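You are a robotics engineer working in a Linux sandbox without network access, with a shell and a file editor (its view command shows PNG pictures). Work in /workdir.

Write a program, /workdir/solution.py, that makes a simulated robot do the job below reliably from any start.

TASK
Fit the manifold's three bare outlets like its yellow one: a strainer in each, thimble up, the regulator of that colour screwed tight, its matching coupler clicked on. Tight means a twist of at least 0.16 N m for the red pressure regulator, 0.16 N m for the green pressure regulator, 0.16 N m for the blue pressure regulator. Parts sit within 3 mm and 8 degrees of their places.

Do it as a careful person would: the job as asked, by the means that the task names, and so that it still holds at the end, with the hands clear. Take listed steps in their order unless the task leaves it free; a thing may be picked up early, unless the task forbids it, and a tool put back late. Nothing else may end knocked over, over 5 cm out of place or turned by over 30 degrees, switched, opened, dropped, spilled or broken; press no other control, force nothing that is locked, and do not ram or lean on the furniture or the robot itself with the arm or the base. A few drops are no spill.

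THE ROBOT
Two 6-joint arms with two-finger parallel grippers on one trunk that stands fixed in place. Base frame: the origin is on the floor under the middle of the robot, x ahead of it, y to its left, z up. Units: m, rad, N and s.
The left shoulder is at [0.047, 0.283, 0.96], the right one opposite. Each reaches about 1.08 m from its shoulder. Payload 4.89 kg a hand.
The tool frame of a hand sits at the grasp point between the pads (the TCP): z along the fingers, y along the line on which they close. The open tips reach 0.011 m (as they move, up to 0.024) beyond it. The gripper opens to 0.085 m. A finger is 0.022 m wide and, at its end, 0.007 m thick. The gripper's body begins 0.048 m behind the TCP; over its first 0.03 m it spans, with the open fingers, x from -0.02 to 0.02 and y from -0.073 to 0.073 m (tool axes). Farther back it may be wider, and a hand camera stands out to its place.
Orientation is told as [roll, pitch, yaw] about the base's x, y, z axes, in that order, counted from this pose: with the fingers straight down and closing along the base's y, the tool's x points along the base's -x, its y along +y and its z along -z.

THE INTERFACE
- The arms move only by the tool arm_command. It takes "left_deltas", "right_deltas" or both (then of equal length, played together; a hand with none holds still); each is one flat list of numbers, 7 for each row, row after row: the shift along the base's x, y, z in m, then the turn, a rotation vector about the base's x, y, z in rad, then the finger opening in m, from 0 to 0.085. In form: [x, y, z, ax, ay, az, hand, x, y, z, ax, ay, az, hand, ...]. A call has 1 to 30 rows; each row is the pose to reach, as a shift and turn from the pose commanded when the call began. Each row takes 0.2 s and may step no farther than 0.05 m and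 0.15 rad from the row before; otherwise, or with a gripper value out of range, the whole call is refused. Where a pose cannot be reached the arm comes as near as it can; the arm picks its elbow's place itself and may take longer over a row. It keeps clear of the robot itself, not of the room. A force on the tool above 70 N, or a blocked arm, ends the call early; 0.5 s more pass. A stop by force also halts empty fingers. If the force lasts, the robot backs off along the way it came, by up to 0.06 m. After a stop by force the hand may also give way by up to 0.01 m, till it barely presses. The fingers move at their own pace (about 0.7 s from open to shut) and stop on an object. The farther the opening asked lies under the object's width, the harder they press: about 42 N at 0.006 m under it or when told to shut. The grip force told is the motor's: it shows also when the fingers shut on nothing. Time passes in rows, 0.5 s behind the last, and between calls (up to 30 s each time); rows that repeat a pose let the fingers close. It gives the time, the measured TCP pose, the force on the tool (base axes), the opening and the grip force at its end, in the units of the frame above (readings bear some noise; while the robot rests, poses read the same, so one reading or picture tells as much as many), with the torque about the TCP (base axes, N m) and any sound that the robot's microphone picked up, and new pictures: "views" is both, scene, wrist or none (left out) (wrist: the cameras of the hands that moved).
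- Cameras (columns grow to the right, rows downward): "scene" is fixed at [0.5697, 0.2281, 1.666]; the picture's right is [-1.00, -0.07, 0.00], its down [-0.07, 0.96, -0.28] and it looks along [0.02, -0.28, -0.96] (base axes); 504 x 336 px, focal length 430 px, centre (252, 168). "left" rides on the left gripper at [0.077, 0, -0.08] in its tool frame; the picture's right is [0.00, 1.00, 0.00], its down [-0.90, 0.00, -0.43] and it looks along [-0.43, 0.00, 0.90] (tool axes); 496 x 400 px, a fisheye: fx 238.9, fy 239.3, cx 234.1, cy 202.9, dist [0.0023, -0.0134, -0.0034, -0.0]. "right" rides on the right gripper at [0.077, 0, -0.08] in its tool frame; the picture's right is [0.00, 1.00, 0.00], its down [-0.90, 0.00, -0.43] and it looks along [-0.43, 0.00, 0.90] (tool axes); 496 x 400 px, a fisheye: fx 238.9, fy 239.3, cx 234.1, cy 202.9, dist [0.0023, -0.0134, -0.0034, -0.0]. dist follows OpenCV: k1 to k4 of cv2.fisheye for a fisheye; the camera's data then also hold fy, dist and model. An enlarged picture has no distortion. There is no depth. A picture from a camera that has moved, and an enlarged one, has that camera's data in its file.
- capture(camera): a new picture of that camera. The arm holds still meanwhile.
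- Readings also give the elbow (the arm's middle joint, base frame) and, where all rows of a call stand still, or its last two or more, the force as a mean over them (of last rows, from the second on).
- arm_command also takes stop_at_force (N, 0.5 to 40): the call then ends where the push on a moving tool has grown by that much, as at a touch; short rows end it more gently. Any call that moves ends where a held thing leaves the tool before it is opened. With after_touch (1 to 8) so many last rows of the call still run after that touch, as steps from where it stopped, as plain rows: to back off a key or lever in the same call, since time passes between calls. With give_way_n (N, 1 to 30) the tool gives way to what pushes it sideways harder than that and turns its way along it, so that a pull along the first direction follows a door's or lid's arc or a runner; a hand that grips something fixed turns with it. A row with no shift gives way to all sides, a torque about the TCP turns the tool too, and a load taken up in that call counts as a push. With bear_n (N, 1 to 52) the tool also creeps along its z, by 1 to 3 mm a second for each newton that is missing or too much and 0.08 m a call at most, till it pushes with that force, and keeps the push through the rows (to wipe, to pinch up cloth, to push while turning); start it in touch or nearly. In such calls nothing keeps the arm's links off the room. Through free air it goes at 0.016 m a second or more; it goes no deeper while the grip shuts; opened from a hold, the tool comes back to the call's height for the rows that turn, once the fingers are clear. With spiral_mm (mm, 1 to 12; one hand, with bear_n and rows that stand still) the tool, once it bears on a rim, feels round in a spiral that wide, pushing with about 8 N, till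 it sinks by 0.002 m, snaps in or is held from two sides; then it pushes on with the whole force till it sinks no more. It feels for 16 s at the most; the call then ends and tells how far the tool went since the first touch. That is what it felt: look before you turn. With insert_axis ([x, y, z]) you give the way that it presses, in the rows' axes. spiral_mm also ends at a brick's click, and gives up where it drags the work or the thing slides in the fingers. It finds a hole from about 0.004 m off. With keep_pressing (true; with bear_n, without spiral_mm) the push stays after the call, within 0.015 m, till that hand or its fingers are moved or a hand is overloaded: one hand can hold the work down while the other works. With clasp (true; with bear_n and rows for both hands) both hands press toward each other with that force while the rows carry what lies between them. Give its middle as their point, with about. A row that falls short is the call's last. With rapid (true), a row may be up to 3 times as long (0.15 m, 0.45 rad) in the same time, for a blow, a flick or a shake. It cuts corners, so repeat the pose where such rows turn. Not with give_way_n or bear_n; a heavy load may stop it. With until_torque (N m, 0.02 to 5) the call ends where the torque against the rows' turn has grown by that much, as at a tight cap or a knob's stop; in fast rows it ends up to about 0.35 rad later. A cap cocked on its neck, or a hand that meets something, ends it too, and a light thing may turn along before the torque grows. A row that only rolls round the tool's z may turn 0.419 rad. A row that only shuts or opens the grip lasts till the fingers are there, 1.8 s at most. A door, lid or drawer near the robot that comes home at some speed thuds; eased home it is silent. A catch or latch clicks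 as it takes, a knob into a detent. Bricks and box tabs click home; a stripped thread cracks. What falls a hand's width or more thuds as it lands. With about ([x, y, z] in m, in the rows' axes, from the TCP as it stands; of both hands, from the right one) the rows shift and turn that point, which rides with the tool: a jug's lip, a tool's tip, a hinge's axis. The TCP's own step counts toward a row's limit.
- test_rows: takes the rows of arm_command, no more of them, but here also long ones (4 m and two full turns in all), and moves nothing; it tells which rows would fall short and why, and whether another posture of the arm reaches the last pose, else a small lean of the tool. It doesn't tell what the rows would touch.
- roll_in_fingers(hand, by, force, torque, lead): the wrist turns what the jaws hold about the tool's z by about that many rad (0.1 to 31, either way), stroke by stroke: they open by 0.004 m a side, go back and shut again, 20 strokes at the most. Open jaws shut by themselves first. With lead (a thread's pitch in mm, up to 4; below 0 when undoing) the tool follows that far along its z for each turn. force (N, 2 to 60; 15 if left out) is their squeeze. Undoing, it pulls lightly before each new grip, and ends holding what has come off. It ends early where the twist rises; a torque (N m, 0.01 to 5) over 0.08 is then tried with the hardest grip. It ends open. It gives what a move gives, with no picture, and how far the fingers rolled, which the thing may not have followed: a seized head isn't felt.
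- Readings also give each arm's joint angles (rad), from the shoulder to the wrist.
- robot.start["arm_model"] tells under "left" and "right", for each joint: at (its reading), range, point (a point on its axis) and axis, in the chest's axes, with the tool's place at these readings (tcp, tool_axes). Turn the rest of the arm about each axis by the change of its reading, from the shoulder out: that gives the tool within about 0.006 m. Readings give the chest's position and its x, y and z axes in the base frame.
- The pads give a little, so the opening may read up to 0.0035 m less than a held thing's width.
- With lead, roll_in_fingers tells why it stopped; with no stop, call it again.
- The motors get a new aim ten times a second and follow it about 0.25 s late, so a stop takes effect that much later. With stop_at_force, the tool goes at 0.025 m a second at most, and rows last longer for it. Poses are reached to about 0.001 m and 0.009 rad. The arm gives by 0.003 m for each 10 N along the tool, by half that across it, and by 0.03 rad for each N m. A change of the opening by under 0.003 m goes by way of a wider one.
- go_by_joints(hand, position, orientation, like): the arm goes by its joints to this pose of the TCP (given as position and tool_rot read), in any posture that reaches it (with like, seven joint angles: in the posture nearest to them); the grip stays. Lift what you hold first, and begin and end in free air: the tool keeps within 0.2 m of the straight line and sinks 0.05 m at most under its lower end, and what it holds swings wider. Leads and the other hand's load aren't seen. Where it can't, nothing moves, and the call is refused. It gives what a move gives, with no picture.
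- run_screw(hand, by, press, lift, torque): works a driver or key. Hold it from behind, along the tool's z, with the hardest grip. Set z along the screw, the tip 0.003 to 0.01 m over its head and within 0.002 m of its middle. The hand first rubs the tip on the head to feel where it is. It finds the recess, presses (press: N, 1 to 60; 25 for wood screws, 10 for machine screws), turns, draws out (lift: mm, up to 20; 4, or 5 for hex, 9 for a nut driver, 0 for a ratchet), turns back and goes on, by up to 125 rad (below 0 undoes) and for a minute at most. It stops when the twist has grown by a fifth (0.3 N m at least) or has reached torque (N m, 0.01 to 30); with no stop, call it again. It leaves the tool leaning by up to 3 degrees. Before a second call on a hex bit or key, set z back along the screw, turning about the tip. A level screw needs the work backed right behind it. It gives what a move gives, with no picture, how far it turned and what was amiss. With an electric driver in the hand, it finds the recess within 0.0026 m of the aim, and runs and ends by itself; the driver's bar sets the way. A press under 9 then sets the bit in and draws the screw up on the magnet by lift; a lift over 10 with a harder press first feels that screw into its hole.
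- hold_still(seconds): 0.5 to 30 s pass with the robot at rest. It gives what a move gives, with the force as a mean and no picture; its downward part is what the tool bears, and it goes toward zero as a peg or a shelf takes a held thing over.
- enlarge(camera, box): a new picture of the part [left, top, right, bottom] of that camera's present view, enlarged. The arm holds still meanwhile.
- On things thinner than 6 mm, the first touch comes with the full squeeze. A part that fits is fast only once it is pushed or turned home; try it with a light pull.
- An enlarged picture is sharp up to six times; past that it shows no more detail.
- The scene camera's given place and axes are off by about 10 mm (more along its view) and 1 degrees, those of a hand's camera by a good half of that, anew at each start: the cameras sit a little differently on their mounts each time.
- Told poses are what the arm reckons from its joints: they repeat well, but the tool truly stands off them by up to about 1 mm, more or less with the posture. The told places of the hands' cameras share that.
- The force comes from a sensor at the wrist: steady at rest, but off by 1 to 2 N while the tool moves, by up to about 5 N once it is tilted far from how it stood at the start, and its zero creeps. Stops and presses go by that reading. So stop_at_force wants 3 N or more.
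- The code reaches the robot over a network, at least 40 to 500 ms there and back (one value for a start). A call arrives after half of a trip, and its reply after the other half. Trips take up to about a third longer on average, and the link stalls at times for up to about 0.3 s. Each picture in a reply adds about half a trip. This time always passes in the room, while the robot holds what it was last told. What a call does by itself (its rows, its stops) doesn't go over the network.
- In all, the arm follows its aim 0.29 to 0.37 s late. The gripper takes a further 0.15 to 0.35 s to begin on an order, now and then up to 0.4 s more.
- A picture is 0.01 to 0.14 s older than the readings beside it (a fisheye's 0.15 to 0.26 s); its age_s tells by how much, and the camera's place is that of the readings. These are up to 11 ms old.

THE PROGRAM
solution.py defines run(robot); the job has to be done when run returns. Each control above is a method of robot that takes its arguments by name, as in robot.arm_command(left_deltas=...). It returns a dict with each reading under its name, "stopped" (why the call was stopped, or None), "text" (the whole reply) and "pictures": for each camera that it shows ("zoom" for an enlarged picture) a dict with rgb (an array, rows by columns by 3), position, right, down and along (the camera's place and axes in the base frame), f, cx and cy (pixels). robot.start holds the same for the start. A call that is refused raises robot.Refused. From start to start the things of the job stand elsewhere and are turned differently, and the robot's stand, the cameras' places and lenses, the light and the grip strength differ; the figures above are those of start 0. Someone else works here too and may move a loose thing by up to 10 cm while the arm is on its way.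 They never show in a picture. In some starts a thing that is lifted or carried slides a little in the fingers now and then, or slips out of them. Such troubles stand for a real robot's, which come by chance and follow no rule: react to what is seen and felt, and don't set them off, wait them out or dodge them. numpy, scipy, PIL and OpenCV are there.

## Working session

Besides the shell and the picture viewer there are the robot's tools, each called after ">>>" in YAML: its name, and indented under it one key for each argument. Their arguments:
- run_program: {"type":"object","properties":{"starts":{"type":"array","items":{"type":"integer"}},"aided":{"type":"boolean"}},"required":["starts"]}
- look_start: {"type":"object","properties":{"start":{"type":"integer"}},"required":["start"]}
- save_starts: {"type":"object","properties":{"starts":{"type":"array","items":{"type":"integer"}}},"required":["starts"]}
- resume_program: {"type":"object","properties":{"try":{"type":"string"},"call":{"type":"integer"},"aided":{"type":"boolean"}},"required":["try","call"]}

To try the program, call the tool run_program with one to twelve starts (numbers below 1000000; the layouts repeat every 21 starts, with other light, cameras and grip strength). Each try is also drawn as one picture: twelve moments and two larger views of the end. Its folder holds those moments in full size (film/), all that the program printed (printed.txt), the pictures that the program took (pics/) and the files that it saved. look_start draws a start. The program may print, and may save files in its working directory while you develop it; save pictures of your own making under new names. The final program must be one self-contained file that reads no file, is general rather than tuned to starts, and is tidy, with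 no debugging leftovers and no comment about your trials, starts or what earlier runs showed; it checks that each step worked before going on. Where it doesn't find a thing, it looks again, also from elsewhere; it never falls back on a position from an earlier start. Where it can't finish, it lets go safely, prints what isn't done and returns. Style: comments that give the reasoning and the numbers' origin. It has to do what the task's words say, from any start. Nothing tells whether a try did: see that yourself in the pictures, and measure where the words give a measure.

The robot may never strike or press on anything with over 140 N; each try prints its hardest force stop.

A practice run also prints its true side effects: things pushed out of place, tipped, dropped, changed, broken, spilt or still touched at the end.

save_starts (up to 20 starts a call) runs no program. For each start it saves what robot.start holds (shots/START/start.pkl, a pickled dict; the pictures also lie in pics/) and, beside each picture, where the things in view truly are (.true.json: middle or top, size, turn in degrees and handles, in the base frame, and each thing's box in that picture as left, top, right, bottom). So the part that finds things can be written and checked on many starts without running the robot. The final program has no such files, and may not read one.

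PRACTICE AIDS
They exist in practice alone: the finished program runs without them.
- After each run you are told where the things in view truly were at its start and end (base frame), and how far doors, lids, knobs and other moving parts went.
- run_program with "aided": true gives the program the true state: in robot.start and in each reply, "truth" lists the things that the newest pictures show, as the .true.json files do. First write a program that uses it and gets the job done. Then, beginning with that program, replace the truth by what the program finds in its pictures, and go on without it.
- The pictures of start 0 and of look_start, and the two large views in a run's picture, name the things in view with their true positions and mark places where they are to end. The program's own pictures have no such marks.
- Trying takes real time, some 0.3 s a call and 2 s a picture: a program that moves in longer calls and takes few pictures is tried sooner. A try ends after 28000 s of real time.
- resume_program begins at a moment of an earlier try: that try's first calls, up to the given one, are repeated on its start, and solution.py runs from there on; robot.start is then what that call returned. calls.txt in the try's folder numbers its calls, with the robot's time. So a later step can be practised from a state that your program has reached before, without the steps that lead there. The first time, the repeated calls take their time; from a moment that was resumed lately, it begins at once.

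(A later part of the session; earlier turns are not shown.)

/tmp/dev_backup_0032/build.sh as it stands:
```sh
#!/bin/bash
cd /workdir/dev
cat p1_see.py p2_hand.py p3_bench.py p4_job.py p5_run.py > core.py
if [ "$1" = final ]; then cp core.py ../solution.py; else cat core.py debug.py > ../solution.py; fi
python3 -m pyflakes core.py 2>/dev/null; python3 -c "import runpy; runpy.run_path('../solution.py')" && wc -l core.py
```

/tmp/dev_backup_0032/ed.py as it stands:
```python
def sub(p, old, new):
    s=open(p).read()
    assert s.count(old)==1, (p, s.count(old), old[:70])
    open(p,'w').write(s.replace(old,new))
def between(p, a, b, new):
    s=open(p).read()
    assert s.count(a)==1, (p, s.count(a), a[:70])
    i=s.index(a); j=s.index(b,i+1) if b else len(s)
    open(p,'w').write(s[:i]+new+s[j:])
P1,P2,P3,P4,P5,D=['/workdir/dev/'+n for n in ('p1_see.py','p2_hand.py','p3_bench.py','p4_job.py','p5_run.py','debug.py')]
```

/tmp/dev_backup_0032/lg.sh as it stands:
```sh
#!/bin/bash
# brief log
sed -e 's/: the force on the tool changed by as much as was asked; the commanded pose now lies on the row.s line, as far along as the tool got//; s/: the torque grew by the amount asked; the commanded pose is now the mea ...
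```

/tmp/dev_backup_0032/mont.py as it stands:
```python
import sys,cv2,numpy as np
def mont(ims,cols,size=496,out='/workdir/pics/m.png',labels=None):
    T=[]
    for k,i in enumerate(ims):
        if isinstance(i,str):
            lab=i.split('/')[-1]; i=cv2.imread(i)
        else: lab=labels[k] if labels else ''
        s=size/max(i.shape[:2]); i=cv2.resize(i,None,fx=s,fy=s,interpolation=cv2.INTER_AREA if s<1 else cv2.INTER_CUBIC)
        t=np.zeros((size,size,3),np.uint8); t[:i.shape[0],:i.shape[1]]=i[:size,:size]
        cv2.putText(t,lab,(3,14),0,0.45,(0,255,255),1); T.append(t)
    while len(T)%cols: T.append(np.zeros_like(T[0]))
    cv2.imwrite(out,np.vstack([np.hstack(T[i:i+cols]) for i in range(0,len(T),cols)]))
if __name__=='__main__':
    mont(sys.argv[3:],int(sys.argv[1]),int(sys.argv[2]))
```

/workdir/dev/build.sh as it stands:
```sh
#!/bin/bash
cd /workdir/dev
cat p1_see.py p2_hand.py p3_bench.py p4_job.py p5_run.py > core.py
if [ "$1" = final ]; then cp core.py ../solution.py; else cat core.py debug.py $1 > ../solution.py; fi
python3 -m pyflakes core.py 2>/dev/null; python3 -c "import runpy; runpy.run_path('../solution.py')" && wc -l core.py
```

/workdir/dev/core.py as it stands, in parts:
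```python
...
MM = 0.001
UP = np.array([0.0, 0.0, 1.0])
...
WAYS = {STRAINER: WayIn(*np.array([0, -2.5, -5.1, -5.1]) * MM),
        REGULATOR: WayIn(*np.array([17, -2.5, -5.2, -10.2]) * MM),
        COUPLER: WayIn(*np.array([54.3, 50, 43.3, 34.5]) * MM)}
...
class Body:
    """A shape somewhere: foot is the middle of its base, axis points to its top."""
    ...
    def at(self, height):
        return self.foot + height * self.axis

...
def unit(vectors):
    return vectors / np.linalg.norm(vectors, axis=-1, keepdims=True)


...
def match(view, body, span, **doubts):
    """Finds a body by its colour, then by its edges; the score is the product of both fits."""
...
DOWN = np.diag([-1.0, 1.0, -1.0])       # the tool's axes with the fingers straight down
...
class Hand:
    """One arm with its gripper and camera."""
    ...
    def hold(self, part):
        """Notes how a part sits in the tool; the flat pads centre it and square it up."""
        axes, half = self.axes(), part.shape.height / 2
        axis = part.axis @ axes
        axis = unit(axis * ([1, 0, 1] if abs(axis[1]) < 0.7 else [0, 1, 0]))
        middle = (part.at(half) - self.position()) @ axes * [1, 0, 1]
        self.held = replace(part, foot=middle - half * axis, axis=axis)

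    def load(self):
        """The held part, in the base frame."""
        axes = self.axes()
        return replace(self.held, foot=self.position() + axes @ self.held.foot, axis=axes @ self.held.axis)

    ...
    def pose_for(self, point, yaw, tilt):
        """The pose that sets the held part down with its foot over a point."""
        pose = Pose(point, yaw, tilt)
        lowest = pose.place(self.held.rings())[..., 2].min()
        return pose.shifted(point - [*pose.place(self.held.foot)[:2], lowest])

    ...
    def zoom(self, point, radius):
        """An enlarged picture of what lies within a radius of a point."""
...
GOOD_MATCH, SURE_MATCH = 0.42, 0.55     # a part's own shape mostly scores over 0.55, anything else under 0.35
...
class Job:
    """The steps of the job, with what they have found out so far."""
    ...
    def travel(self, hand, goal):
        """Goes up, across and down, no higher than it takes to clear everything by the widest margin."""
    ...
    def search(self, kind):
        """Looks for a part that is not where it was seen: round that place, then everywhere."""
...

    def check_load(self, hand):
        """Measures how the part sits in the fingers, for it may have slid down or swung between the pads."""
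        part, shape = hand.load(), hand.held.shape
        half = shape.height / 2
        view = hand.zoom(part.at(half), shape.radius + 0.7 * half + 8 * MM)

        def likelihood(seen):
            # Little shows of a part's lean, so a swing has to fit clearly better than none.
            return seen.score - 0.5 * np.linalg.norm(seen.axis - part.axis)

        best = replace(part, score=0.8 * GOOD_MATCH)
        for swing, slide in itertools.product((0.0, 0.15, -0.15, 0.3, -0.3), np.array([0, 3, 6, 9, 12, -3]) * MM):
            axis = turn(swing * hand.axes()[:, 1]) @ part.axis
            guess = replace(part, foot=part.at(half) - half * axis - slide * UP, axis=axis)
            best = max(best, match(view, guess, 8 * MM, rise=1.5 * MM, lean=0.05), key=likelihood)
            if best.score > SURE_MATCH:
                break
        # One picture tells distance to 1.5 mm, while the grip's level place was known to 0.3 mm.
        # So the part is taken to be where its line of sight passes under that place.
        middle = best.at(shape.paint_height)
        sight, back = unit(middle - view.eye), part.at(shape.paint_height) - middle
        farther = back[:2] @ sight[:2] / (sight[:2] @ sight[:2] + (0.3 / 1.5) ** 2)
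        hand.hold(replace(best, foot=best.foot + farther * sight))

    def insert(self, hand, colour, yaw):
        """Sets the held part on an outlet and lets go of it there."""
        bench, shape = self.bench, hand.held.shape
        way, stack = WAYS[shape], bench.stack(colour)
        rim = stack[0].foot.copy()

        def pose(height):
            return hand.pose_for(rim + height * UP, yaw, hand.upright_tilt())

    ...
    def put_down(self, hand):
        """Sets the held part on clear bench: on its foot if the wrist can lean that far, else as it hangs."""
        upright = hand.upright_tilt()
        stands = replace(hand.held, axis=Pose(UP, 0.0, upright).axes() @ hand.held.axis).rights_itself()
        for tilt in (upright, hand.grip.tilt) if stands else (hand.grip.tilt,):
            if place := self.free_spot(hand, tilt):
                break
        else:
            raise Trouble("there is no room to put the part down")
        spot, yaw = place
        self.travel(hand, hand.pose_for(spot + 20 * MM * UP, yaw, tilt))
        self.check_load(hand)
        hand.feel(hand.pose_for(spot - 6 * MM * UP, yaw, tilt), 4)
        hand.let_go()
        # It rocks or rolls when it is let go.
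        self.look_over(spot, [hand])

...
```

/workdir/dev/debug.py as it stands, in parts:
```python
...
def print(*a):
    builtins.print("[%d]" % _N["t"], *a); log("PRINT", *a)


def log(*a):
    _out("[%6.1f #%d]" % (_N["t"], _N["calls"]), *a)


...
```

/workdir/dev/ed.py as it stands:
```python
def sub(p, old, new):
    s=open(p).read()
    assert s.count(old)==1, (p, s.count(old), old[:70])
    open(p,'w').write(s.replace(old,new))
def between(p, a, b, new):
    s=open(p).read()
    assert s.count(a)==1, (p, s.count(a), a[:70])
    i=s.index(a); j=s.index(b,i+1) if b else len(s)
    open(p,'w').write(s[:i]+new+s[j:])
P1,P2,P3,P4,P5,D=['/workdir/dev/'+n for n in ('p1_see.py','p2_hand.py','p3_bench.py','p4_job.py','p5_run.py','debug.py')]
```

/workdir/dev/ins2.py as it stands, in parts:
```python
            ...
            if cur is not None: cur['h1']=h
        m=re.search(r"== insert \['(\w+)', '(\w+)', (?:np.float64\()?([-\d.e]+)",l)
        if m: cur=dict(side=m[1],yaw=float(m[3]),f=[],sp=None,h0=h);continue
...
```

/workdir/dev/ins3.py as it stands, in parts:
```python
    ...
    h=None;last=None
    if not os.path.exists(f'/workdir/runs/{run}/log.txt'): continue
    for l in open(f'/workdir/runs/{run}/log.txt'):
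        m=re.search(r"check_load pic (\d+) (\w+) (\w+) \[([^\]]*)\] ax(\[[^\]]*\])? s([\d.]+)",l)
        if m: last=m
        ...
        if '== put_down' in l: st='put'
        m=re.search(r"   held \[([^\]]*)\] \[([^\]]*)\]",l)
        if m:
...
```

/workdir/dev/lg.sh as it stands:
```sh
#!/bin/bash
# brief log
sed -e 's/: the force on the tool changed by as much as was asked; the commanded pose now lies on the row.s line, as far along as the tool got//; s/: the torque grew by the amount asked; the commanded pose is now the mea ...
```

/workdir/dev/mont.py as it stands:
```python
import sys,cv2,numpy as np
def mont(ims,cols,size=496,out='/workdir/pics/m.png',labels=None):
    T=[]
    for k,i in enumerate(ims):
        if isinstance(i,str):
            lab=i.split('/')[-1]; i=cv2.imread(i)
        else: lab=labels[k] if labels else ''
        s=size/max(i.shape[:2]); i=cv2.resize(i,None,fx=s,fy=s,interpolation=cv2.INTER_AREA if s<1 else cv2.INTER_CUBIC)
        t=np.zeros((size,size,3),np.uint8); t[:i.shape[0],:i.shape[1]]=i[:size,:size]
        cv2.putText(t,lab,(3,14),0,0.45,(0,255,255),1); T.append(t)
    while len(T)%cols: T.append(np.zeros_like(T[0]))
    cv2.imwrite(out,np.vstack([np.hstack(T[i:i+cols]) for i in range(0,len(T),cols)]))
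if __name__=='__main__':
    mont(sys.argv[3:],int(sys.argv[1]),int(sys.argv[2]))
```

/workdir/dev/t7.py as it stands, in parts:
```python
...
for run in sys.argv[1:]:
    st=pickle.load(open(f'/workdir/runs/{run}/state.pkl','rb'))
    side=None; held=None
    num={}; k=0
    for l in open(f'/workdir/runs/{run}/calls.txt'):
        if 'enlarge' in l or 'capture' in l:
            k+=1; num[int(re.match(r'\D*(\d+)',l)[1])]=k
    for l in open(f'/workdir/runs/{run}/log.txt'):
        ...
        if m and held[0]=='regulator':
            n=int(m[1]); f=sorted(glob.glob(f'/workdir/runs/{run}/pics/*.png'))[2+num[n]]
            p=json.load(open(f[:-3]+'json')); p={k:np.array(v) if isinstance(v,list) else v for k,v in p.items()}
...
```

>>> run_program:
  starts: [23,22,24,25,26,28,30,31,32,33,34,35]

```text
start 23: the program ran to its end; ended at 1041 s after 556 calls; force stops 0; side effects: none; picture: runs/026_start23/film.png
truly, at the start (base frame, m): thimble strainer middle [0.812, 0.297, 0.731], turned 22.0 degrees; thimble strainer middle [0.789, -0.098, 0.731], turned -26.0 degrees; thimble strainer middle [0.735, -0.144, 0.731], turned -125.0 degrees; red pressure regulator middle [0.746, 0.095, 0.752], turned 68.0 degrees; red hose coupler middle [0.769, -0.026, 0.744], turned 102.0 degrees; green pressure regulator middle [0.872, 0.198, 0.752], turned -118.0 degrees; green hose coupler middle [0.853, -0.184, 0.744], turned 86.0 degrees; blue pressure regulator middle [0.938, 0.175, 0.752], turned -81.0 degrees; blue hose coupler middle [0.886, -0.035, 0.744], turned 89.0 degrees
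truly, at the end (base frame, m): thimble strainer middle [0.925, -0.118, 0.793], turned -126.0 degrees; red pressure regulator middle [0.925, 0.026, 0.809], turned 84.0 degrees; red hose coupler middle [0.925, 0.026, 0.846], turned 118.0 degrees; green pressure regulator middle [0.925, -0.046, 0.809], turned -118.0 degrees; green hose coupler middle [0.925, -0.046, 0.846], turned 86.0 degrees; blue pressure regulator middle [0.925, -0.118, 0.809], turned 27.0 degrees; blue hose coupler middle [0.925, -0.118, 0.846], turned 88.0 degrees
[1040] end, real seconds 1159 cpu 31

start 22: the program ran to its end; ended at 608 s after 360 calls; force stops 0; side effects: none; picture: runs/026_start22/film.png
truly, at the start (base frame, m): thimble strainer middle [0.658, 0.245, 0.731], turned -40.0 degrees; thimble strainer middle [0.73, 0.246, 0.731], turned -66.0 degrees; thimble strainer middle [0.889, -0.104, 0.731], turned 152.0 degrees; red pressure regulator middle [0.75, 0.104, 0.752], turned -5.0 degrees; red hose coupler middle [0.853, 0.253, 0.744], turned 122.0 degrees; green pressure regulator middle [0.738, 0.011, 0.752], turned -40.0 degrees; green hose coupler middle [0.743, -0.101, 0.744], turned 149.0 degrees; blue pressure regulator middle [0.885, 0.071, 0.752], turned -6.0 degrees; blue hose coupler middle [0.685, -0.113, 0.744], turned 144.0 degrees
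truly, at the end (base frame, m): thimble strainer middle [0.825, 0.054, 0.793], turned -41.0 degrees; thimble strainer middle [0.825, 0.126, 0.793], turned -97.0 degrees; thimble strainer middle [0.825, -0.017, 0.793], turned 152.0 degrees; red pressure regulator middle [0.825, 0.126, 0.809], turned -50.0 degrees; red hose coupler middle [0.825, 0.126, 0.846], turned 100.0 degrees; green pressure regulator middle [0.825, 0.054, 0.809], turned -72.0 degrees; green hose coupler middle [0.825, 0.054, 0.846], turned 149.0 degrees; blue pressure regulator middle [0.825, -0.018, 0.809], turned -11.0 degrees; blue hose coupler middle [0.825, -0.018, 0.846], turned 144.0 degrees
[159] The regulator for the green outlet: the part is no longer where it was.
[607] end, real seconds 656 cpu 21

start 24: the program ran to its end; ended at 560 s after 350 calls; force stops 0; side effects: none; picture: runs/026_start24/film.png
truly, at the start (base frame, m): thimble strainer middle [0.698, -0.187, 0.731], turned -93.0 degrees; thimble strainer middle [0.638, 0.118, 0.731], turned 112.0 degrees; thimble strainer middle [0.656, -0.214, 0.731], turned -130.0 degrees; red pressure regulator middle [0.605, -0.145, 0.752], turned -133.0 degrees; red hose coupler middle [0.763, 0.241, 0.744], turned 130.0 degrees; green pressure regulator middle [0.586, -0.028, 0.752], turned -71.0 degrees; green hose coupler middle [0.585, -0.232, 0.744], turned -35.0 degrees; blue pressure regulator middle [0.764, -0.09, 0.752], turned -12.0 degrees; blue hose coupler middle [0.679, -0.064, 0.744], turned -50.0 degrees
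truly, at the end (base frame, m): thimble strainer middle [0.724, -0.096, 0.793], turned -101.0 degrees; thimble strainer middle [0.725, -0.024, 0.793], turned 81.0 degrees; thimble strainer middle [0.725, -0.168, 0.793], turned -130.0 degrees; red pressure regulator middle [0.725, -0.024, 0.809], turned -177.0 degrees; red hose coupler middle [0.725, -0.024, 0.846], turned 131.0 degrees; green pressure regulator middle [0.725, -0.096, 0.809], turned -71.0 degrees; green hose coupler middle [0.725, -0.096, 0.846], turned -35.0 degrees; blue pressure regulator middle [0.725, -0.168, 0.809], turned -34.0 degrees; blue hose coupler middle [0.725, -0.168, 0.846], turned -57.0 degrees
[246] The regulator for the red outlet: the part is no longer where it was.
[559] end, real seconds 594 cpu 28

start 25: the program ran to its end; ended at 626 s after 373 calls; force stops 0; side effects: none; picture: runs/026_start25/film.png
truly, at the start (base frame, m): thimble strainer middle [0.61, -0.23, 0.731], turned -133.0 degrees; thimble strainer middle [0.633, 0.011, 0.731], turned -9.0 degrees; thimble strainer middle [0.663, -0.073, 0.731], turned 75.0 degrees; red pressure regulator middle [0.688, -0.309, 0.752], turned 24.0 degrees; red hose coupler middle [0.71, 0.237, 0.744], turned 51.0 degrees; green pressure regulator middle [0.671, 0.307, 0.752], turned 29.0 degrees; green hose coupler middle [0.762, -0.068, 0.744], turned -13.0 degrees; blue pressure regulator middle [0.592, 0.15, 0.752], turned 68.0 degrees; blue hose coupler middle [0.592, -0.077, 0.744], turned -5.0 degrees
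truly, at the end (base frame, m): thimble strainer middle [0.725, -0.168, 0.793], turned -134.0 degrees; thimble strainer middle [0.724, -0.024, 0.793], turned -41.0 degrees; thimble strainer middle [0.725, -0.096, 0.793], turned 122.0 degrees; red pressure regulator middle [0.725, -0.024, 0.809], turned -22.0 degrees; red hose coupler middle [0.725, -0.024, 0.846], turned 51.0 degrees; green pressure regulator middle [0.725, -0.096, 0.809], turned 29.0 degrees; green hose coupler middle [0.725, -0.096, 0.846], turned -13.0 degrees; blue pressure regulator middle [0.725, -0.168, 0.809], turned 38.0 degrees; blue hose coupler middle [0.725, -0.168, 0.846], turned -5.0 degrees
[81] The strainer for the green outlet: the fingers did not close on the part.
[626] end, real seconds 688 cpu 28

start 26: the program ran to its end; ended at 747 s after 377 calls; force stops 0; side effects: none; picture: runs/026_start26/film.png
truly, at the start (base frame, m): thimble strainer middle [0.823, -0.196, 0.731], turned -179.0 degrees; thimble strainer middle [0.897, 0.208, 0.731], turned 61.0 degrees; thimble strainer middle [0.774, -0.157, 0.731], turned 45.0 degrees; red pressure regulator middle [0.86, -0.092, 0.752], turned -133.0 degrees; red hose coupler middle [0.727, 0.366, 0.744], turned -25.0 degrees; green pressure regulator middle [0.724, 0.197, 0.752], turned 105.0 degrees; green hose coupler middle [0.656, -0.139, 0.744], turned -112.0 degrees; blue pressure regulator middle [0.772, 0.07, 0.752], turned -4.0 degrees; blue hose coupler middle [0.728, -0.092, 0.744], turned -127.0 degrees
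truly, at the end (base frame, m): thimble strainer middle [0.825, -0.069, 0.793], turned -179.0 degrees; thimble strainer middle [0.825, 0.076, 0.793], turned 84.0 degrees; thimble strainer middle [0.825, 0.003, 0.793], turned 45.0 degrees; red pressure regulator middle [0.825, 0.076, 0.809], turned 129.0 degrees; red hose coupler middle [0.825, 0.076, 0.846], turned -25.0 degrees; green pressure regulator middle [0.825, 0.004, 0.809], turned 105.0 degrees; green hose coupler middle [0.825, 0.004, 0.846], turned -112.0 degrees; blue pressure regulator middle [0.825, -0.068, 0.809], turned 18.0 degrees; blue hose coupler middle [0.825, -0.068, 0.846], turned -127.0 degrees
[746] end, real seconds 819 cpu 23

start 28: the program ran to its end; ended at 631 s after 395 calls; force stops 0; side effects: none; picture: runs/026_start28/film.png
truly, at the start (base frame, m): thimble strainer middle [0.662, -0.159, 0.731], turned -32.0 degrees; thimble strainer middle [0.732, -0.275, 0.731], turned 99.0 degrees; thimble strainer middle [0.761, -0.043, 0.731], turned 38.0 degrees; red pressure regulator middle [0.79, -0.153, 0.752], turned -15.0 degrees; red hose coupler middle [0.731, 0.006, 0.744], turned 26.0 degrees; green pressure regulator middle [0.659, 0.241, 0.752], turned 140.0 degrees; green hose coupler middle [0.757, 0.122, 0.744], turned 130.0 degrees; blue pressure regulator middle [0.866, -0.013, 0.752], turned -27.0 degrees; blue hose coupler middle [0.712, -0.098, 0.744], turned -80.0 degrees
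truly, at the end (base frame, m): thimble strainer middle [0.825, -0.046, 0.793], turned -33.0 degrees; thimble strainer middle [0.825, -0.118, 0.793], turned 107.0 degrees; thimble strainer middle [0.825, 0.026, 0.793], turned 23.0 degrees; red pressure regulator middle [0.825, 0.026, 0.809], turned -67.0 degrees; red hose coupler middle [0.825, 0.026, 0.846], turned 26.0 degrees; green pressure regulator middle [0.825, -0.046, 0.809], turned 140.0 degrees; green hose coupler middle [0.825, -0.046, 0.846], turned 115.0 degrees; blue pressure regulator middle [0.825, -0.118, 0.809], turned -27.0 degrees; blue hose coupler middle [0.825, -0.118, 0.846], turned -79.0 degrees
[152] Setting the strainer on the blue outlet: it did not go in.
[179] The strainer for the blue outlet: no strainer stands on the outlet.
[630] end, real seconds 722 cpu 24

start 30: the program ran to its end; ended at 629 s after 362 calls; force stops 0; side effects: none; picture: runs/026_start30/film.png
truly, at the start (base frame, m): thimble strainer middle [0.768, 0.079, 0.731], turned 75.0 degrees; thimble strainer middle [0.749, -0.223, 0.731], turned -33.0 degrees; thimble strainer middle [0.704, -0.023, 0.731], turned -172.0 degrees; red pressure regulator middle [0.714, -0.11, 0.752], turned 163.0 degrees; red hose coupler middle [0.852, 0.262, 0.744], turned 18.0 degrees; green pressure regulator middle [0.711, 0.235, 0.752], turned 31.0 degrees; green hose coupler middle [0.84, -0.173, 0.744], turned -91.0 degrees; blue pressure regulator middle [0.876, 0.032, 0.752], turned 146.0 degrees; blue hose coupler middle [0.751, 0.175, 0.744], turned 54.0 degrees
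truly, at the end (base frame, m): thimble strainer middle [0.825, 0.076, 0.793], turned 97.0 degrees; thimble strainer middle [0.824, -0.068, 0.793], turned -34.0 degrees; thimble strainer middle [0.825, 0.004, 0.793], turned -169.0 degrees; red pressure regulator middle [0.825, 0.076, 0.809], turned 120.0 degrees; red hose coupler middle [0.825, 0.076, 0.846], turned 17.0 degrees; green pressure regulator middle [0.825, 0.004, 0.809], turned 31.0 degrees; green hose coupler middle [0.825, 0.004, 0.846], turned -69.0 degrees; blue pressure regulator middle [0.825, -0.068, 0.809], turned 161.0 degrees; blue hose coupler middle [0.825, -0.068, 0.846], turned 44.0 degrees
[629] end, real seconds 685 cpu 22

start 31: the program ran to its end; ended at 726 s after 479 calls; force stops 0; side effects: dm regulator green on the floor; picture: runs/026_start31/film.png
truly, at the start (base frame, m): thimble strainer middle [0.783, 0.124, 0.731], turned 35.0 degrees; thimble strainer middle [0.855, -0.303, 0.731], turned -49.0 degrees; thimble strainer middle [0.819, -0.224, 0.731], turned -107.0 degrees; red pressure regulator middle [0.693, -0.21, 0.752], turned -20.0 degrees; red hose coupler middle [0.723, -0.094, 0.744], turned -43.0 degrees; green pressure regulator middle [0.81, 0.207, 0.752], turned -126.0 degrees; green hose coupler middle [0.619, -0.236, 0.744], turned 51.0 degrees; blue pressure regulator middle [0.824, -0.099, 0.752], turned 47.0 degrees; blue hose coupler middle [0.629, 0.01, 0.744], turned -34.0 degrees; red array lead middle [0.89, 0.407, 0.723]; sealed battery No. 1 middle [0.93, 0.0, 0.77], turned -86.0 degrees
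truly, at the end (base frame, m): thimble strainer middle [0.775, -0.146, 0.793], turned -107.0 degrees; red pressure regulator middle [0.775, -0.074, 0.809], turned 28.0 degrees; red hose coupler middle [0.775, -0.074, 0.846], turned -50.0 degrees; green pressure regulator middle [0.507, 0.108, 0.016], turned -128.0 degrees; green hose coupler middle [0.619, -0.236, 0.744], turned 51.0 degrees; blue pressure regulator middle [0.775, -0.218, 0.809], turned 47.0 degrees; blue hose coupler middle [0.775, -0.218, 0.846], turned -34.0 degrees
[114] The strainer for the green outlet: the fingers did not close on the part.
[119] The strainer for the green outlet: something new stands by the part.
[411] Setting the regulator on the green outlet: the part slipped out of the fingers.
[424] The regulator for the green outlet: no regulator stands on the outlet.
[726] Not done on the green outlet: regulator, tightening, coupler, clicking.
[726] end, real seconds 886 cpu 73

start 32: the program ran to its end; ended at 637 s after 380 calls; force stops 0; side effects: none; picture: runs/026_start32/film.png
truly, at the start (base frame, m): thimble strainer middle [0.737, 0.013, 0.731], turned -156.0 degrees; thimble strainer middle [0.625, 0.209, 0.731], turned -12.0 degrees; thimble strainer middle [0.699, 0.135, 0.731], turned -95.0 degrees; red pressure regulator middle [0.627, 0.069, 0.752], turned -37.0 degrees; red hose coupler middle [0.633, -0.019, 0.744], turned -117.0 degrees; green pressure regulator middle [0.827, 0.164, 0.752], turned -42.0 degrees; green hose coupler middle [0.705, 0.196, 0.744], turned -157.0 degrees; blue pressure regulator middle [0.767, 0.296, 0.752], turned 106.0 degrees; blue hose coupler middle [0.84, 0.059, 0.744], turned -73.0 degrees
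truly, at the end (base frame, m): thimble strainer middle [0.775, 0.004, 0.793], turned -50.0 degrees; red pressure regulator middle [0.775, 0.076, 0.809], turned -74.0 degrees; red hose coupler middle [0.775, 0.076, 0.846], turned -117.0 degrees; green pressure regulator middle [0.775, 0.004, 0.809], turned -49.0 degrees; green hose coupler middle [0.775, 0.004, 0.846], turned -152.0 degrees; blue pressure regulator middle [0.775, -0.068, 0.809], turned 105.0 degrees; blue hose coupler middle [0.775, -0.068, 0.846], turned -87.0 degrees
[524] The coupler for the green outlet: the part is no longer where it was.
[637] end, real seconds 688 cpu 25

start 33: the program ran to its end; ended at 645 s after 356 calls; force stops 0; side effects: none; picture: runs/026_start33/film.png
truly, at the start (base frame, m): thimble strainer middle [0.628, 0.321, 0.731], turned 12.0 degrees; thimble strainer middle [0.472, 0.464, 0.731], turned 23.0 degrees; thimble strainer middle [0.51, 0.427, 0.731], turned 124.0 degrees; red pressure regulator middle [0.52, 0.517, 0.752], turned 128.0 degrees; red hose coupler middle [0.598, 0.385, 0.744], turned -100.0 degrees; green pressure regulator middle [0.355, 0.704, 0.752], turned 51.0 degrees; green hose coupler middle [0.777, 0.362, 0.744], turned -19.0 degrees; blue pressure regulator middle [0.719, 0.533, 0.752], turned 110.0 degrees; blue hose coupler middle [0.734, 0.41, 0.744], turned 53.0 degrees; sealed battery No. 1 middle [0.658, 0.728, 0.77], turned -41.0 degrees
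truly, at the end (base frame, m): thimble strainer middle [0.702, 0.465, 0.793], turned 2.0 degrees; thimble strainer middle [0.601, 0.567, 0.793], turned -13.0 degrees; thimble strainer middle [0.651, 0.516, 0.793], turned 122.0 degrees; red pressure regulator middle [0.6, 0.566, 0.809], turned 86.0 degrees; red hose coupler middle [0.6, 0.566, 0.846], turned -100.0 degrees; green pressure regulator middle [0.651, 0.515, 0.809], turned 55.0 degrees; green hose coupler middle [0.651, 0.516, 0.846], turned -65.0 degrees; blue pressure regulator middle [0.702, 0.465, 0.809], turned 80.0 degrees; blue hose coupler middle [0.702, 0.465, 0.846], turned -14.0 degrees; top tool cabinet drawer middle [0.645, -0.645, 0.852], slid to 0.0 (shut 0.0, open 0.375)
truly, parts that move: top tool cabinet drawer slides from 0 (shut) to 375 (open) mm: 0 at the start, 0 to 0 on the way, 0 at the end
[84] Setting the strainer on the blue outlet: it did not go in.
[118] The strainer for the blue outlet: no strainer stands on the outlet.
[644] end, real seconds 675 cpu 23

start 34: the program ran to its end; ended at 669 s after 351 calls; force stops 0; side effects: none; picture: runs/026_start34/film.png
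truly, at the start (base frame, m): thimble strainer middle [0.637, 0.171, 0.731], turned -114.0 degrees; thimble strainer middle [0.563, -0.013, 0.731], turned 81.0 degrees; thimble strainer middle [0.582, -0.056, 0.731], turned -166.0 degrees; red pressure regulator middle [0.564, -0.186, 0.752], turned -156.0 degrees; red hose coupler middle [0.74, 0.144, 0.744], turned 126.0 degrees; green pressure regulator middle [0.534, 0.057, 0.752], turned -135.0 degrees; green hose coupler middle [0.736, 0.012, 0.744], turned -110.0 degrees; blue pressure regulator middle [0.634, 0.006, 0.752], turned -128.0 degrees; blue hose coupler middle [0.499, -0.191, 0.744], turned -143.0 degrees; sealed battery No. 2 middle [0.81, -0.08, 0.77], turned -93.0 degrees; sealed battery No. 1 middle [0.83, 0.1, 0.77], turned -86.0 degrees; measuring jug middle [0.88, -0.23, 0.792], turned 70.0 degrees
truly, at the end (base frame, m): thimble strainer middle [0.675, 0.026, 0.793], turned -130.0 degrees; thimble strainer middle [0.675, -0.046, 0.793], turned 76.0 degrees; thimble strainer middle [0.675, -0.118, 0.793], turned -166.0 degrees; red pressure regulator middle [0.675, 0.026, 0.809], turned -111.0 degrees; red hose coupler middle [0.675, 0.026, 0.846], turned 126.0 degrees; green pressure regulator middle [0.675, -0.046, 0.809], turned -135.0 degrees; green hose coupler middle [0.675, -0.046, 0.846], turned -117.0 degrees; blue pressure regulator middle [0.675, -0.118, 0.809], turned -105.0 degrees; blue hose coupler middle [0.675, -0.118, 0.846], turned -143.0 degrees
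[669] end, real seconds 715 cpu 23

start 35: the program ran to its end; ended at 671 s after 387 calls; force stops 0; side effects: none; picture: runs/026_start35/film.png
truly, at the start (base frame, m): thimble strainer middle [0.835, -0.15, 0.731], turned -153.0 degrees; thimble strainer middle [0.817, 0.252, 0.731], turned -63.0 degrees; thimble strainer middle [0.777, -0.15, 0.731], turned -174.0 degrees; red pressure regulator middle [0.723, -0.23, 0.752], turned -152.0 degrees; red hose coupler middle [0.714, 0.269, 0.744], turned 156.0 degrees; green pressure regulator middle [0.767, 0.19, 0.752], turned -5.0 degrees; green hose coupler middle [0.797, -0.055, 0.744], turned 27.0 degrees; blue pressure regulator middle [0.931, -0.021, 0.752], turned 150.0 degrees; blue hose coupler middle [0.95, -0.204, 0.744], turned 37.0 degrees
truly, at the end (base frame, m): thimble strainer middle [0.875, -0.068, 0.793], turned -161.0 degrees; thimble strainer middle [0.875, 0.076, 0.793], turned -93.0 degrees; thimble strainer middle [0.875, 0.003, 0.793], turned -165.0 degrees; red pressure regulator middle [0.875, 0.076, 0.809], turned -107.0 degrees; red hose coupler middle [0.875, 0.076, 0.846], turned 157.0 degrees; green pressure regulator middle [0.875, 0.004, 0.809], turned -5.0 degrees; green hose coupler middle [0.875, 0.004, 0.846], turned 27.0 degrees; blue pressure regulator middle [0.875, -0.068, 0.809], turned 150.0 degrees; blue hose coupler middle [0.875, -0.068, 0.846], turned 37.0 degrees
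[670] end, real seconds 718 cpu 22
```

```bash
cd /workdir; dev/lg.sh 026_start31 | awk -F'[][]' '$2+0>390 && $2+0<425' | cut -c1-330 | grep -v "exam pic"; for s in 28:128:153 33:55:85; do IFS=: read a b c <<< $s; echo; dev/lg.sh 026_start$a | awk -F'[][]' -v b=$b -v c=$c '$2+0>b && $2+0<c' | cut -c1-330 | grep -vE "exam pic|look "; done; python3 dev/ins2.py $(ls runs | grep -E "^026") | grep -v "n 1"
```

```text
[ 394.2 #238]    close pic 238 red strainer [ 774.6 -145.9  783.3] ax[ 0.02 -0.01  1.  ] s0.73 c0.84 d[-0.4 -0.   0. ]
[ 394.2 #238] == pick ['green regulator [809.5 207.5 721.4] ax s0.83', 'left cost 1.3 h18 tilt 0.10 aside 0 yaws 0.00 -0.78']
[ 398.4 #242] look left rc(724,-94); bc(629,10); gc(619,-237); gr(809,207)
[ 398.4 #243]    close pic 243 green regulator [809.  207.  721.4] ax s0.79 c0.96 d[-0.5 -0.5 -0. ]
[ 407.6 #245]     {'saf': 6} -> None [0.807, 0.2069, 0.7636] F [-0.26, -0.29, 0.56] T [0.05, -0.05, 0.03] w 0.0421
[ 409.4 #246]    held [ 2.2095  0.     42.6579] [-0.1058 -0.     -0.9944] w 0.0316 31.7
[ 409.4 #246] == insert ['left', 'green', -0.78]
[ 411.6 #247]     {} -> stopped in row 7: the held thing left the tool; the commanded pose is now the measured one [0.8066, 0.2066, 0.93] F [-0.6, 0.0, 0.1] T [-0.01, -0.1, 0.0] w 0.0
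[ 411.6 #247] GO FAILED from Pose(position=array([0.8067, 0.2063, 0.7641]), yaw=np.float64(1.1102230246251565e-16), tilt=0.10) goals (Pose(position=array([0.8067, 0.2063, 0.9343]), yaw=np.float64(1.1102230246251565e-16), tilt=0.10), Pose(position=array([ 0.7733, -0.1443,  0.9343]), yaw=-0.78, tilt=0.10), Pose(position=array([ 0.
[ 411.6 #247] TROUBLE in insert the part slipped out of the fingers
[ 411.6 #247] PRINT Setting the regulator on the green outlet: the part slipped out of the fingers.
[ 411.6 #247] == recover
[ 413.4 #248]     {} -> None ['heard: thud, thud, thud'] [0.8066, 0.2069, 0.9299] F [0.03, 0.09, 0.57] T [0.03, -0.03, 0.0] w 0.01
[ 413.4 #248] == review ['regulator', 'green']
[ 416.5 #250]    close pic 250 green regulator [ 768.6 -145.1  783.3] ax[-0.    0.07  1.  ] s0.08 c0.30 d[-6.3  0.9  0.1]
[ 419.7 #252]    close pic 252 green regulator [ 769.6 -148.5  783.3] ax[-0.04  0.01  1.  ] s0.17 c0.49 d[-5.4 -2.5  0. ]
[ 424.4 #254]    close pic 254 green regulator [ 775.  -145.9  783.2] ax s0.00 c0.28 d[0. 0. 0.]
[ 424.4 #254] TROUBLE in review no regulator stands on the outlet
[ 424.4 #254] TROUBLE in fit no regulator stands on the outlet
[ 424.4 #254] PRINT The regulator for the green outlet: no regulator stands on the outlet.
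[ 424.4 #254] == recover

[ 129.1 #96]     {'saf': 6} -> None [0.7325, -0.2739, 0.7536] F [-0.26, -0.12, 0.02] T [-0.03, -0.09, 0.0] w 0.0239
[ 130.8 #97]    held [ 0.112  -0.     33.2127] [-0.002  0.    -1.   ] w 0.0131 26.5
[ 130.8 #97] == insert ['right', 'blue', 0.00]
[ 133.7 #98] == check_load ['right']
[ 133.7 #99]    check_load pic 99 red strainer [ 823.1 -117.   823.3] ax[-0.07 -0.04  1.  ] s0.61 c0.84 d[-2.3  1.3  3.2] | red strainer [ 831.6 -117.5  808.7] ax s0.51 c0.85 d[6.1 0.9 3.6] | red strainer [ 826.2 -117.1  817.7] ax[-0.02 -0.03  1.  ] s0.49 c0.86 d[0.8 1.2 3.6]
[ 133.7 #99]    held [ 0.1461  0.     30.1878] [ 0.0686 -0.     -0.9976] w 0.0131
[ 133.7 #100]    close pic 100 blue outlet [ 825.2 -117.8  787.6] ax s0.87 c0.95 d[-0.2  0.1  0.1]
[ 140.9 #104]    settled [ 0.1701 -0.0413 -0.0067 -0.0017  0.6061 -0.4683]
[ 142.1 #105]     {'saf': 6} -> stopped in row 3 [0.827, -0.118, 0.8193] F [-0.6, -1.3, -0.7] T [0.04, -0.09, 0.0] w 0.0131
[ 143.3 #106]     {'saf': 6} -> stopped in row 3 [0.827, -0.1181, 0.816] F [-0.1, -0.1, 1.7] T [0.02, -0.04, 0.01] w 0.0131
[ 144.5 #107]     {'saf': 6} -> stopped in row 3 [0.827, -0.1181, 0.8159] F [-0.2, 0.2, 1.8] T [0.01, -0.03, 0.01] w 0.0131
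[ 152.0 #108]     {'bear_n': 8, 'spiral_mm': 4, 'insert_axis': [0, 0, -1]} -> stopped in row 3: it sank and bears again, or is held from two sides; the commanded pose is now the measured one [0.8259, -0.119, 0.8153] F [-1.37, -0.17, 8.1] T [0.06, -0.08, 0.01] w 0.0129 ['the right tool went since the first touch: [-0.0009, -0.001
[ 152.0 #108] TROUBLE in insert it did not go in
[ 152.0 #108] PRINT Setting the strainer on the blue outlet: it did not go in.
[ 152.0 #108] == recover
[ 152.0 #108] == put_down ['right']
[ 152.0 #108]    free spot tilt -0.07 (array([0.6749, 0.0697, 0.7205]), 0.00)

[  57.8 #47]    close pic 47 red strainer [628.  321.5 719.9] ax s0.80 c0.91 d[-0.2 -0.7 -0. ]
[  63.0 #49]     {'saf': 6} -> None [0.6285, 0.3218, 0.7529] F [0.34, -0.37, 0.66] T [0.12, -0.02, 0.04] w 0.0239
[  64.9 #50]    held [ 0.6338  0.     33.0262] [-0.002 -0.    -1.   ] w 0.0132 32.3
[  64.9 #50] == insert ['left', 'blue', 0.78]
[  68.0 #51] == check_load ['left']
[  68.0 #52]    check_load pic 52 red strainer [698.7 462.4 826.1] ax[-0.06 -0.06  1.  ] s0.60 c0.86 d[-3.1 -2.4  9.1]
[  68.0 #52]    held [ 0.8599  0.     29.6233] [ 0.0806 -0.     -0.9967] w 0.0132
[  68.0 #53]    close pic 53 blue outlet [701.9 465.2 786.6] ax s0.88 c0.97 d[-0.1 -0.2 -0.3]
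[  74.4 #56]    settled [-0.2377 -0.1889 -0.3699 -6.1404  3.3216  0.6985]
[  75.8 #57]     {'saf': 6} -> stopped in row 3 [0.7044, 0.4674, 0.8193] F [0.2, -1.0, 0.5] T [0.01, 0.11, 0.03] w 0.0132
[  77.1 #58]     {'saf': 6} -> stopped in row 3 [0.7044, 0.4673, 0.8192] F [0.3, -1.7, 1.0] T [0.08, 0.06, 0.02] w 0.0132
[  84.3 #59]     {'bear_n': 8, 'spiral_mm': 4, 'insert_axis': [0, 0, -1]} -> stopped in row 3: it sank and bears again, or is held from two sides; the commanded pose is now the measured one [0.7029, 0.4657, 0.8142] F [-0.3, -1.26, 7.17] T [0.04, 0.03, 0.01] w 0.0132 ['the left tool went since the first touch: [-0.0014, -0.0015, 
[  84.3 #59] TROUBLE in insert it did not go in
[  84.3 #59] PRINT Setting the strainer on the blue outlet: it did not go in.
[  84.3 #59] == recover
[  84.3 #59] == put_down ['left']
[  84.3 #59]    free spot tilt -0.08 (array([0.6751, 0.3367, 0.7199]), 0.78)
start22 r s0.58 held x +0.3>+0.2 z 33.1>31.2 ax +0.01>+0.03 n 2 end [-0.1 +0.2 -3.6]
start23 r s0.55 held x +1.6>+1.6 z 34.1>32.8 ax -0.10>-0.07 n 2 end [-0.3 +0.3 -3.9]
start24 l s0.69 held x -0.1>-0.1 z 32.6>31.7 ax +0.00>+0.00 n 2 end [-0.6 -0.5 -4.8] SP [-2.0 +0.2 -5.0] [-0.6 -1.0 +7.5]
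start24 l s0.64 held x -4.7>-4.2 z 34.8>35.4 ax -0.10>-0.21 n 2 end [+1.6 -0.4 -5.9]
start28 r s0.56 held x -0.9>-0.8 z 33.1>32.5 ax -0.00>+0.01 n 2 end [-0.9 -0.8 -4.8] SP [-2.0 -0.7 -4.3] [-0.5 +0.1 +7.5]
start30 r s0.56 held x +0.2>+0.3 z 33.1>31.4 ax +0.00>+0.05 n 2 end [+0.1 -0.1 -3.9]
start32 r s0.63 held x -0.1>-0.0 z 32.7>30.6 ax +0.01>+0.04 n 2 end [-0.3 +0.4 -3.1]
```

View /workdir/runs/026_start31/film.png

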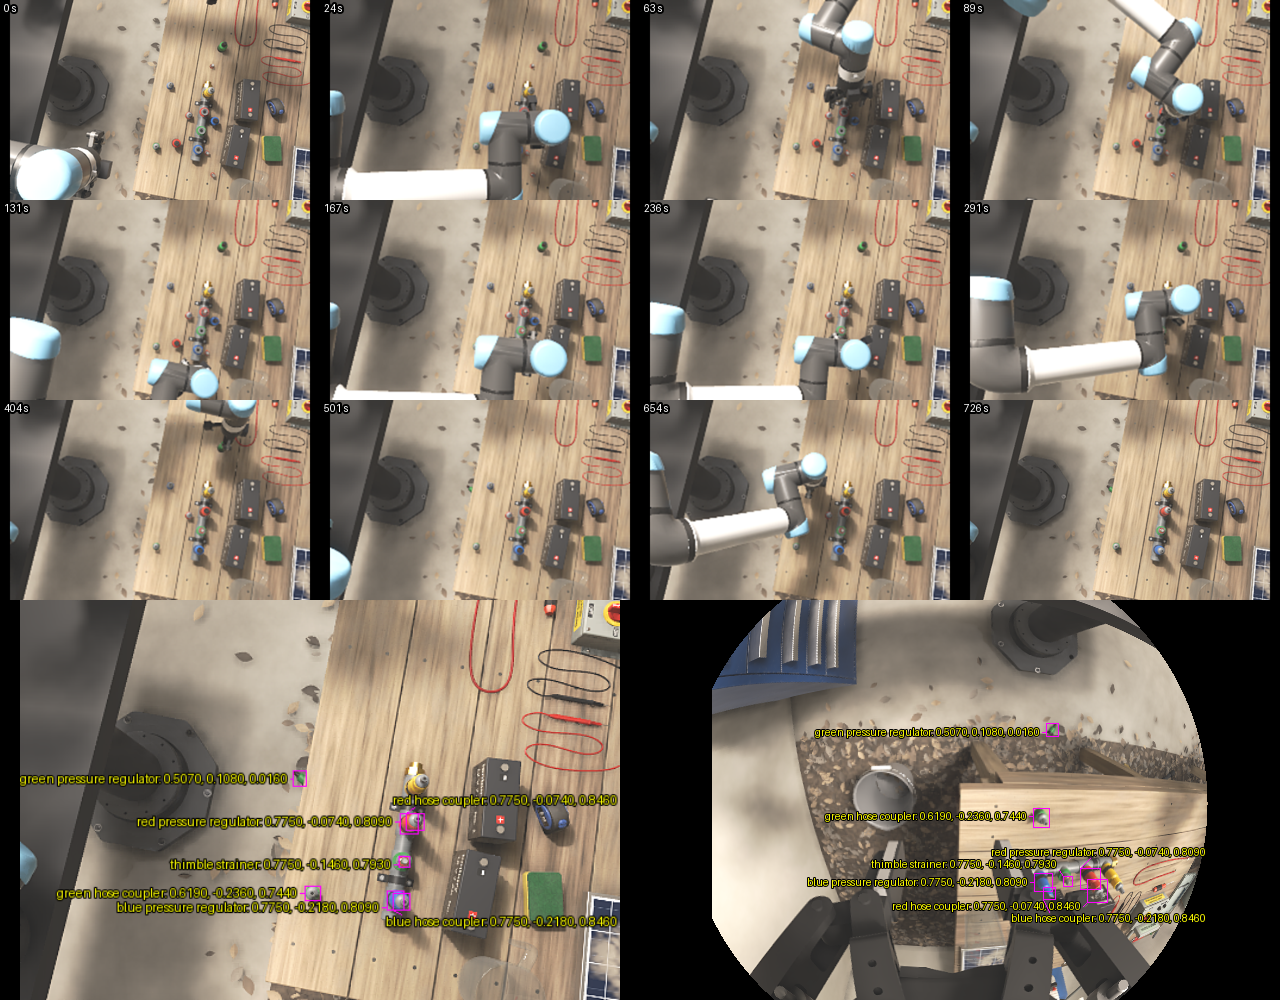

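```bash
cd /workdir; python3 dev/mont.py 3 500 runs/026_start28/v0099_*.jpg runs/026_start33/v0052_*.jpg $(grep -m1 "check_load pic" runs/026_start34/log.txt | sed 's/.*pic \([0-9]*\).*/\1/' | xargs printf "runs/026_start34/v%04d_*.jpg")
```

```text
(no output)
```

View /workdir/pics/m.png

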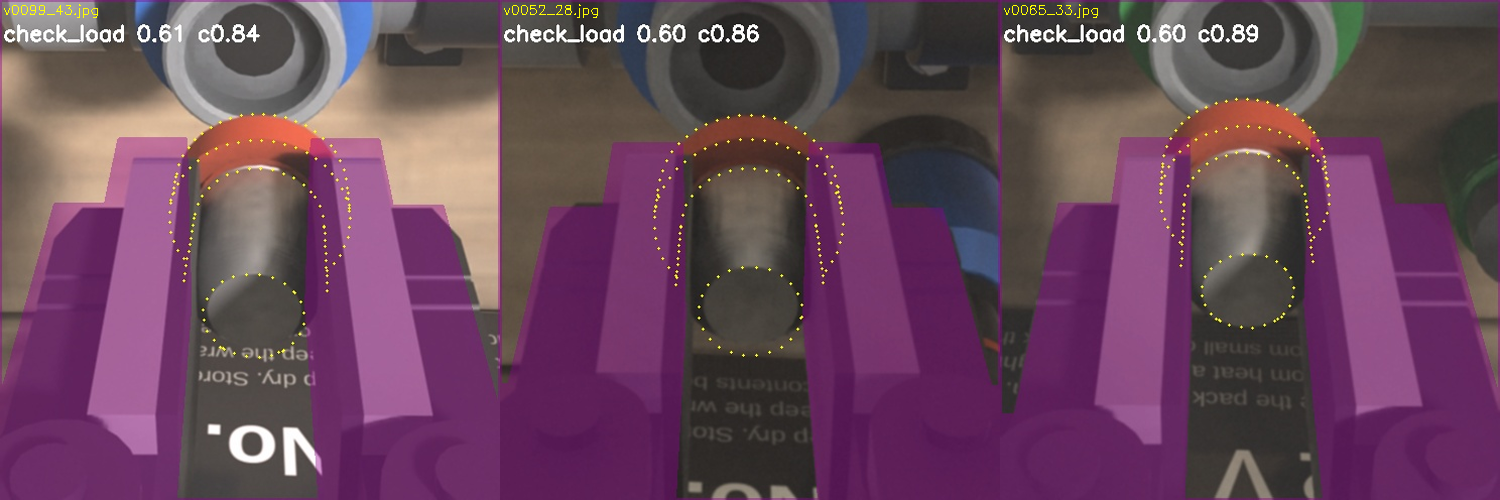

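```bash
cd /workdir/dev; python3 - <<'E'
from ed import *
between(P4,"    def check_load(self, hand):","    def insert(self",'''    def check_load(self, hand):
        """Measures how far the part has slid down between the pads."""
        part = slid = hand.load()
        shape = part.shape
        view = hand.zoom(part.at(shape.height / 2), shape.radius + 0.35 * shape.height + 8 * MM)
        for span in (10 * MM, 3 * MM):
            # The fingers hide too much of it to tell its distance, but it hangs
            # where its line of sight passes under the place where it was gripped.
            seen = match(view, slid, span)
            sight = seen.at(shape.paint_height) - view.eye
            foot = seen.foot + sight * ((part.foot - seen.foot)[:2] @ sight[:2]) / (sight[:2] @ sight[:2])
            slid = replace(part, foot=part.foot - max(part.foot[2] - foot[2], 0) * UP)
        if seen.score > 0.7 * GOOD_MATCH:
            hand.hold(slid)

''')
sub(P4,"""        self.travel(hand, hand.pose_for(spot + 20 * MM * UP, yaw, tilt))
        self.check_load(hand)
""","""        self.travel(hand, hand.pose_for(spot + 20 * MM * UP, yaw, tilt))
""")
E
./build.sh; cat > t8.py <<'E'
import re,sys,json,pickle,glob
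from PIL import Image
from core import *
import core
np.set_printoptions(suppress=True,precision=1)
V=lambda s:np.array(s.replace(',',' ').split(),float)
SH={s.name:s for s in WAYS}
res={}
for run in sys.argv[1:]:
    st=pickle.load(open(f'/workdir/runs/{run}/state.pkl','rb'))
    num={}; k=0; pics=sorted(glob.glob(f'/workdir/runs/{run}/pics/*.png'))
    for l in open(f'/workdir/runs/{run}/calls.txt'):
        if 'enlarge' in l or 'capture' in l:
            k+=1; num[int(re.match(r'\D*(\d+)',l)[1])]=k
    L=open(f'/workdir/runs/{run}/log.txt').readlines(); ins=None
    for i,l in enumerate(L):
        m=re.search(r"== insert \['(\w+)', '(\w+)', (?:np.float64\()?([-\d.e]+)",l)
        if m:
            h=re.search(r"held \[([^\]]*)\] \[([^\]]*)\] w ([\d.]+)",L[i-1]); ins=m if h else None; continue
        m=re.search(r"check_load pic (\d+) (\w+) (\w+) ",l)
        if m and ins:
            side,yaw=ins[1],float(ins[3]); ins=None
            f=pics[2+num[int(m[1])]]
            p=json.load(open(f[:-3]+'json')); p={k:np.array(v) if isinstance(v,list) else v for k,v in p.items()}
            p['rgb']=np.array(Image.open(f).convert('RGB'))
            mount,bias,gains=st['hands'][side]
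            l0=json.load(open(f'/workdir/runs/{run}/pics/000_{side}.json'))
            s0=pickle.load(open('/workdir/shots/%s/start.pkl'%run.split('start')[1],'rb'))
            class R: start=s0
            hand=Hand(R,side); pos0,ax0=hand.lens_at
            C0=np.column_stack([hand.lens[k] for k in ('right','down','along')]); C1=np.column_stack([p[k] for k in ('right','down','along')])
            carry=Rotation.from_matrix(C1@C0.T).as_matrix()
            axes=carry@ax0; pos=p['position']-carry@(hand.lens['position']-pos0)
            hand.reply={f'{side}_position':pos,f'{side}_tool_rot':Rotation.from_matrix(axes@DOWN).as_euler('xyz'),f'{side}_width':float(h[3])}
            hand.mount,hand.bias,hand.gains=mount,bias,gains
            hand.held=Body(SH[m[3]],m[2],V(h[1])*MM,unit(V(h[2]))); before=hand.held.foot
            hand.zoom=lambda *a:hand.view(p)
            sc=[]; _m=core.match
            def mm(*a,**k):
                r=_m(*a,**k); sc.append(r.score); return r
            core.match=mm; Job.check_load(None,hand); core.match=_m
            old=V(re.search(r"held \[([^\]]*)\]",L[i+1])[1])
            d=(hand.held.foot-before)[2]*1000
            res.setdefault(m[3],[]).append((d,sc[-1]))
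            if d>1.5 or sc[-1]<0.4 or old[2]-before[2]*1000>2: print(run,m[1],m[3],'slide %.1f (was %.1f)'%(d,old[2]-before[2]*1000),np.round(sc,2)*100)
for k,v in res.items(): print(k,len(v),'slide pct',np.percentile(np.array(v)[:,0],[50,75,90]),'score pct',np.percentile(np.array(v)[:,1],[0,10,50])*100)
E
python3 t8.py $(ls ../runs | grep -E "^02[256]")
```

```text
1579 core.py
022_start11 130 regulator slide 5.9 (was 5.5) [28. 54.]
022_start13 109 regulator slide 2.3 (was 1.5) [49. 51.]
022_start5 171 regulator slide -0.0 (was 4.3) [37. 37.]
025_start14 85 strainer slide 0.0 (was -1.1) [40. 40.]
025_start14 116 regulator slide 9.4 (was 11.1) [25. 42.]
025_start14 405 coupler slide 0.0 (was -13.9) [12. 10.]
026_start30 232 regulator slide 0.0 (was 0.1) [24. 24.]
026_start34 65 strainer slide 1.7 (was 1.3) [62. 73.]
strainer 87 slide pct [0.  0.  0.2] score pct [39.6 49.9 59.1]
regulator 83 slide pct [0.  0.2 0.5] score pct [24.1 56.3 66.3]
coupler 84 slide pct [0.  0.1 0.3] score pct [ 9.6 57.  71. ]
```

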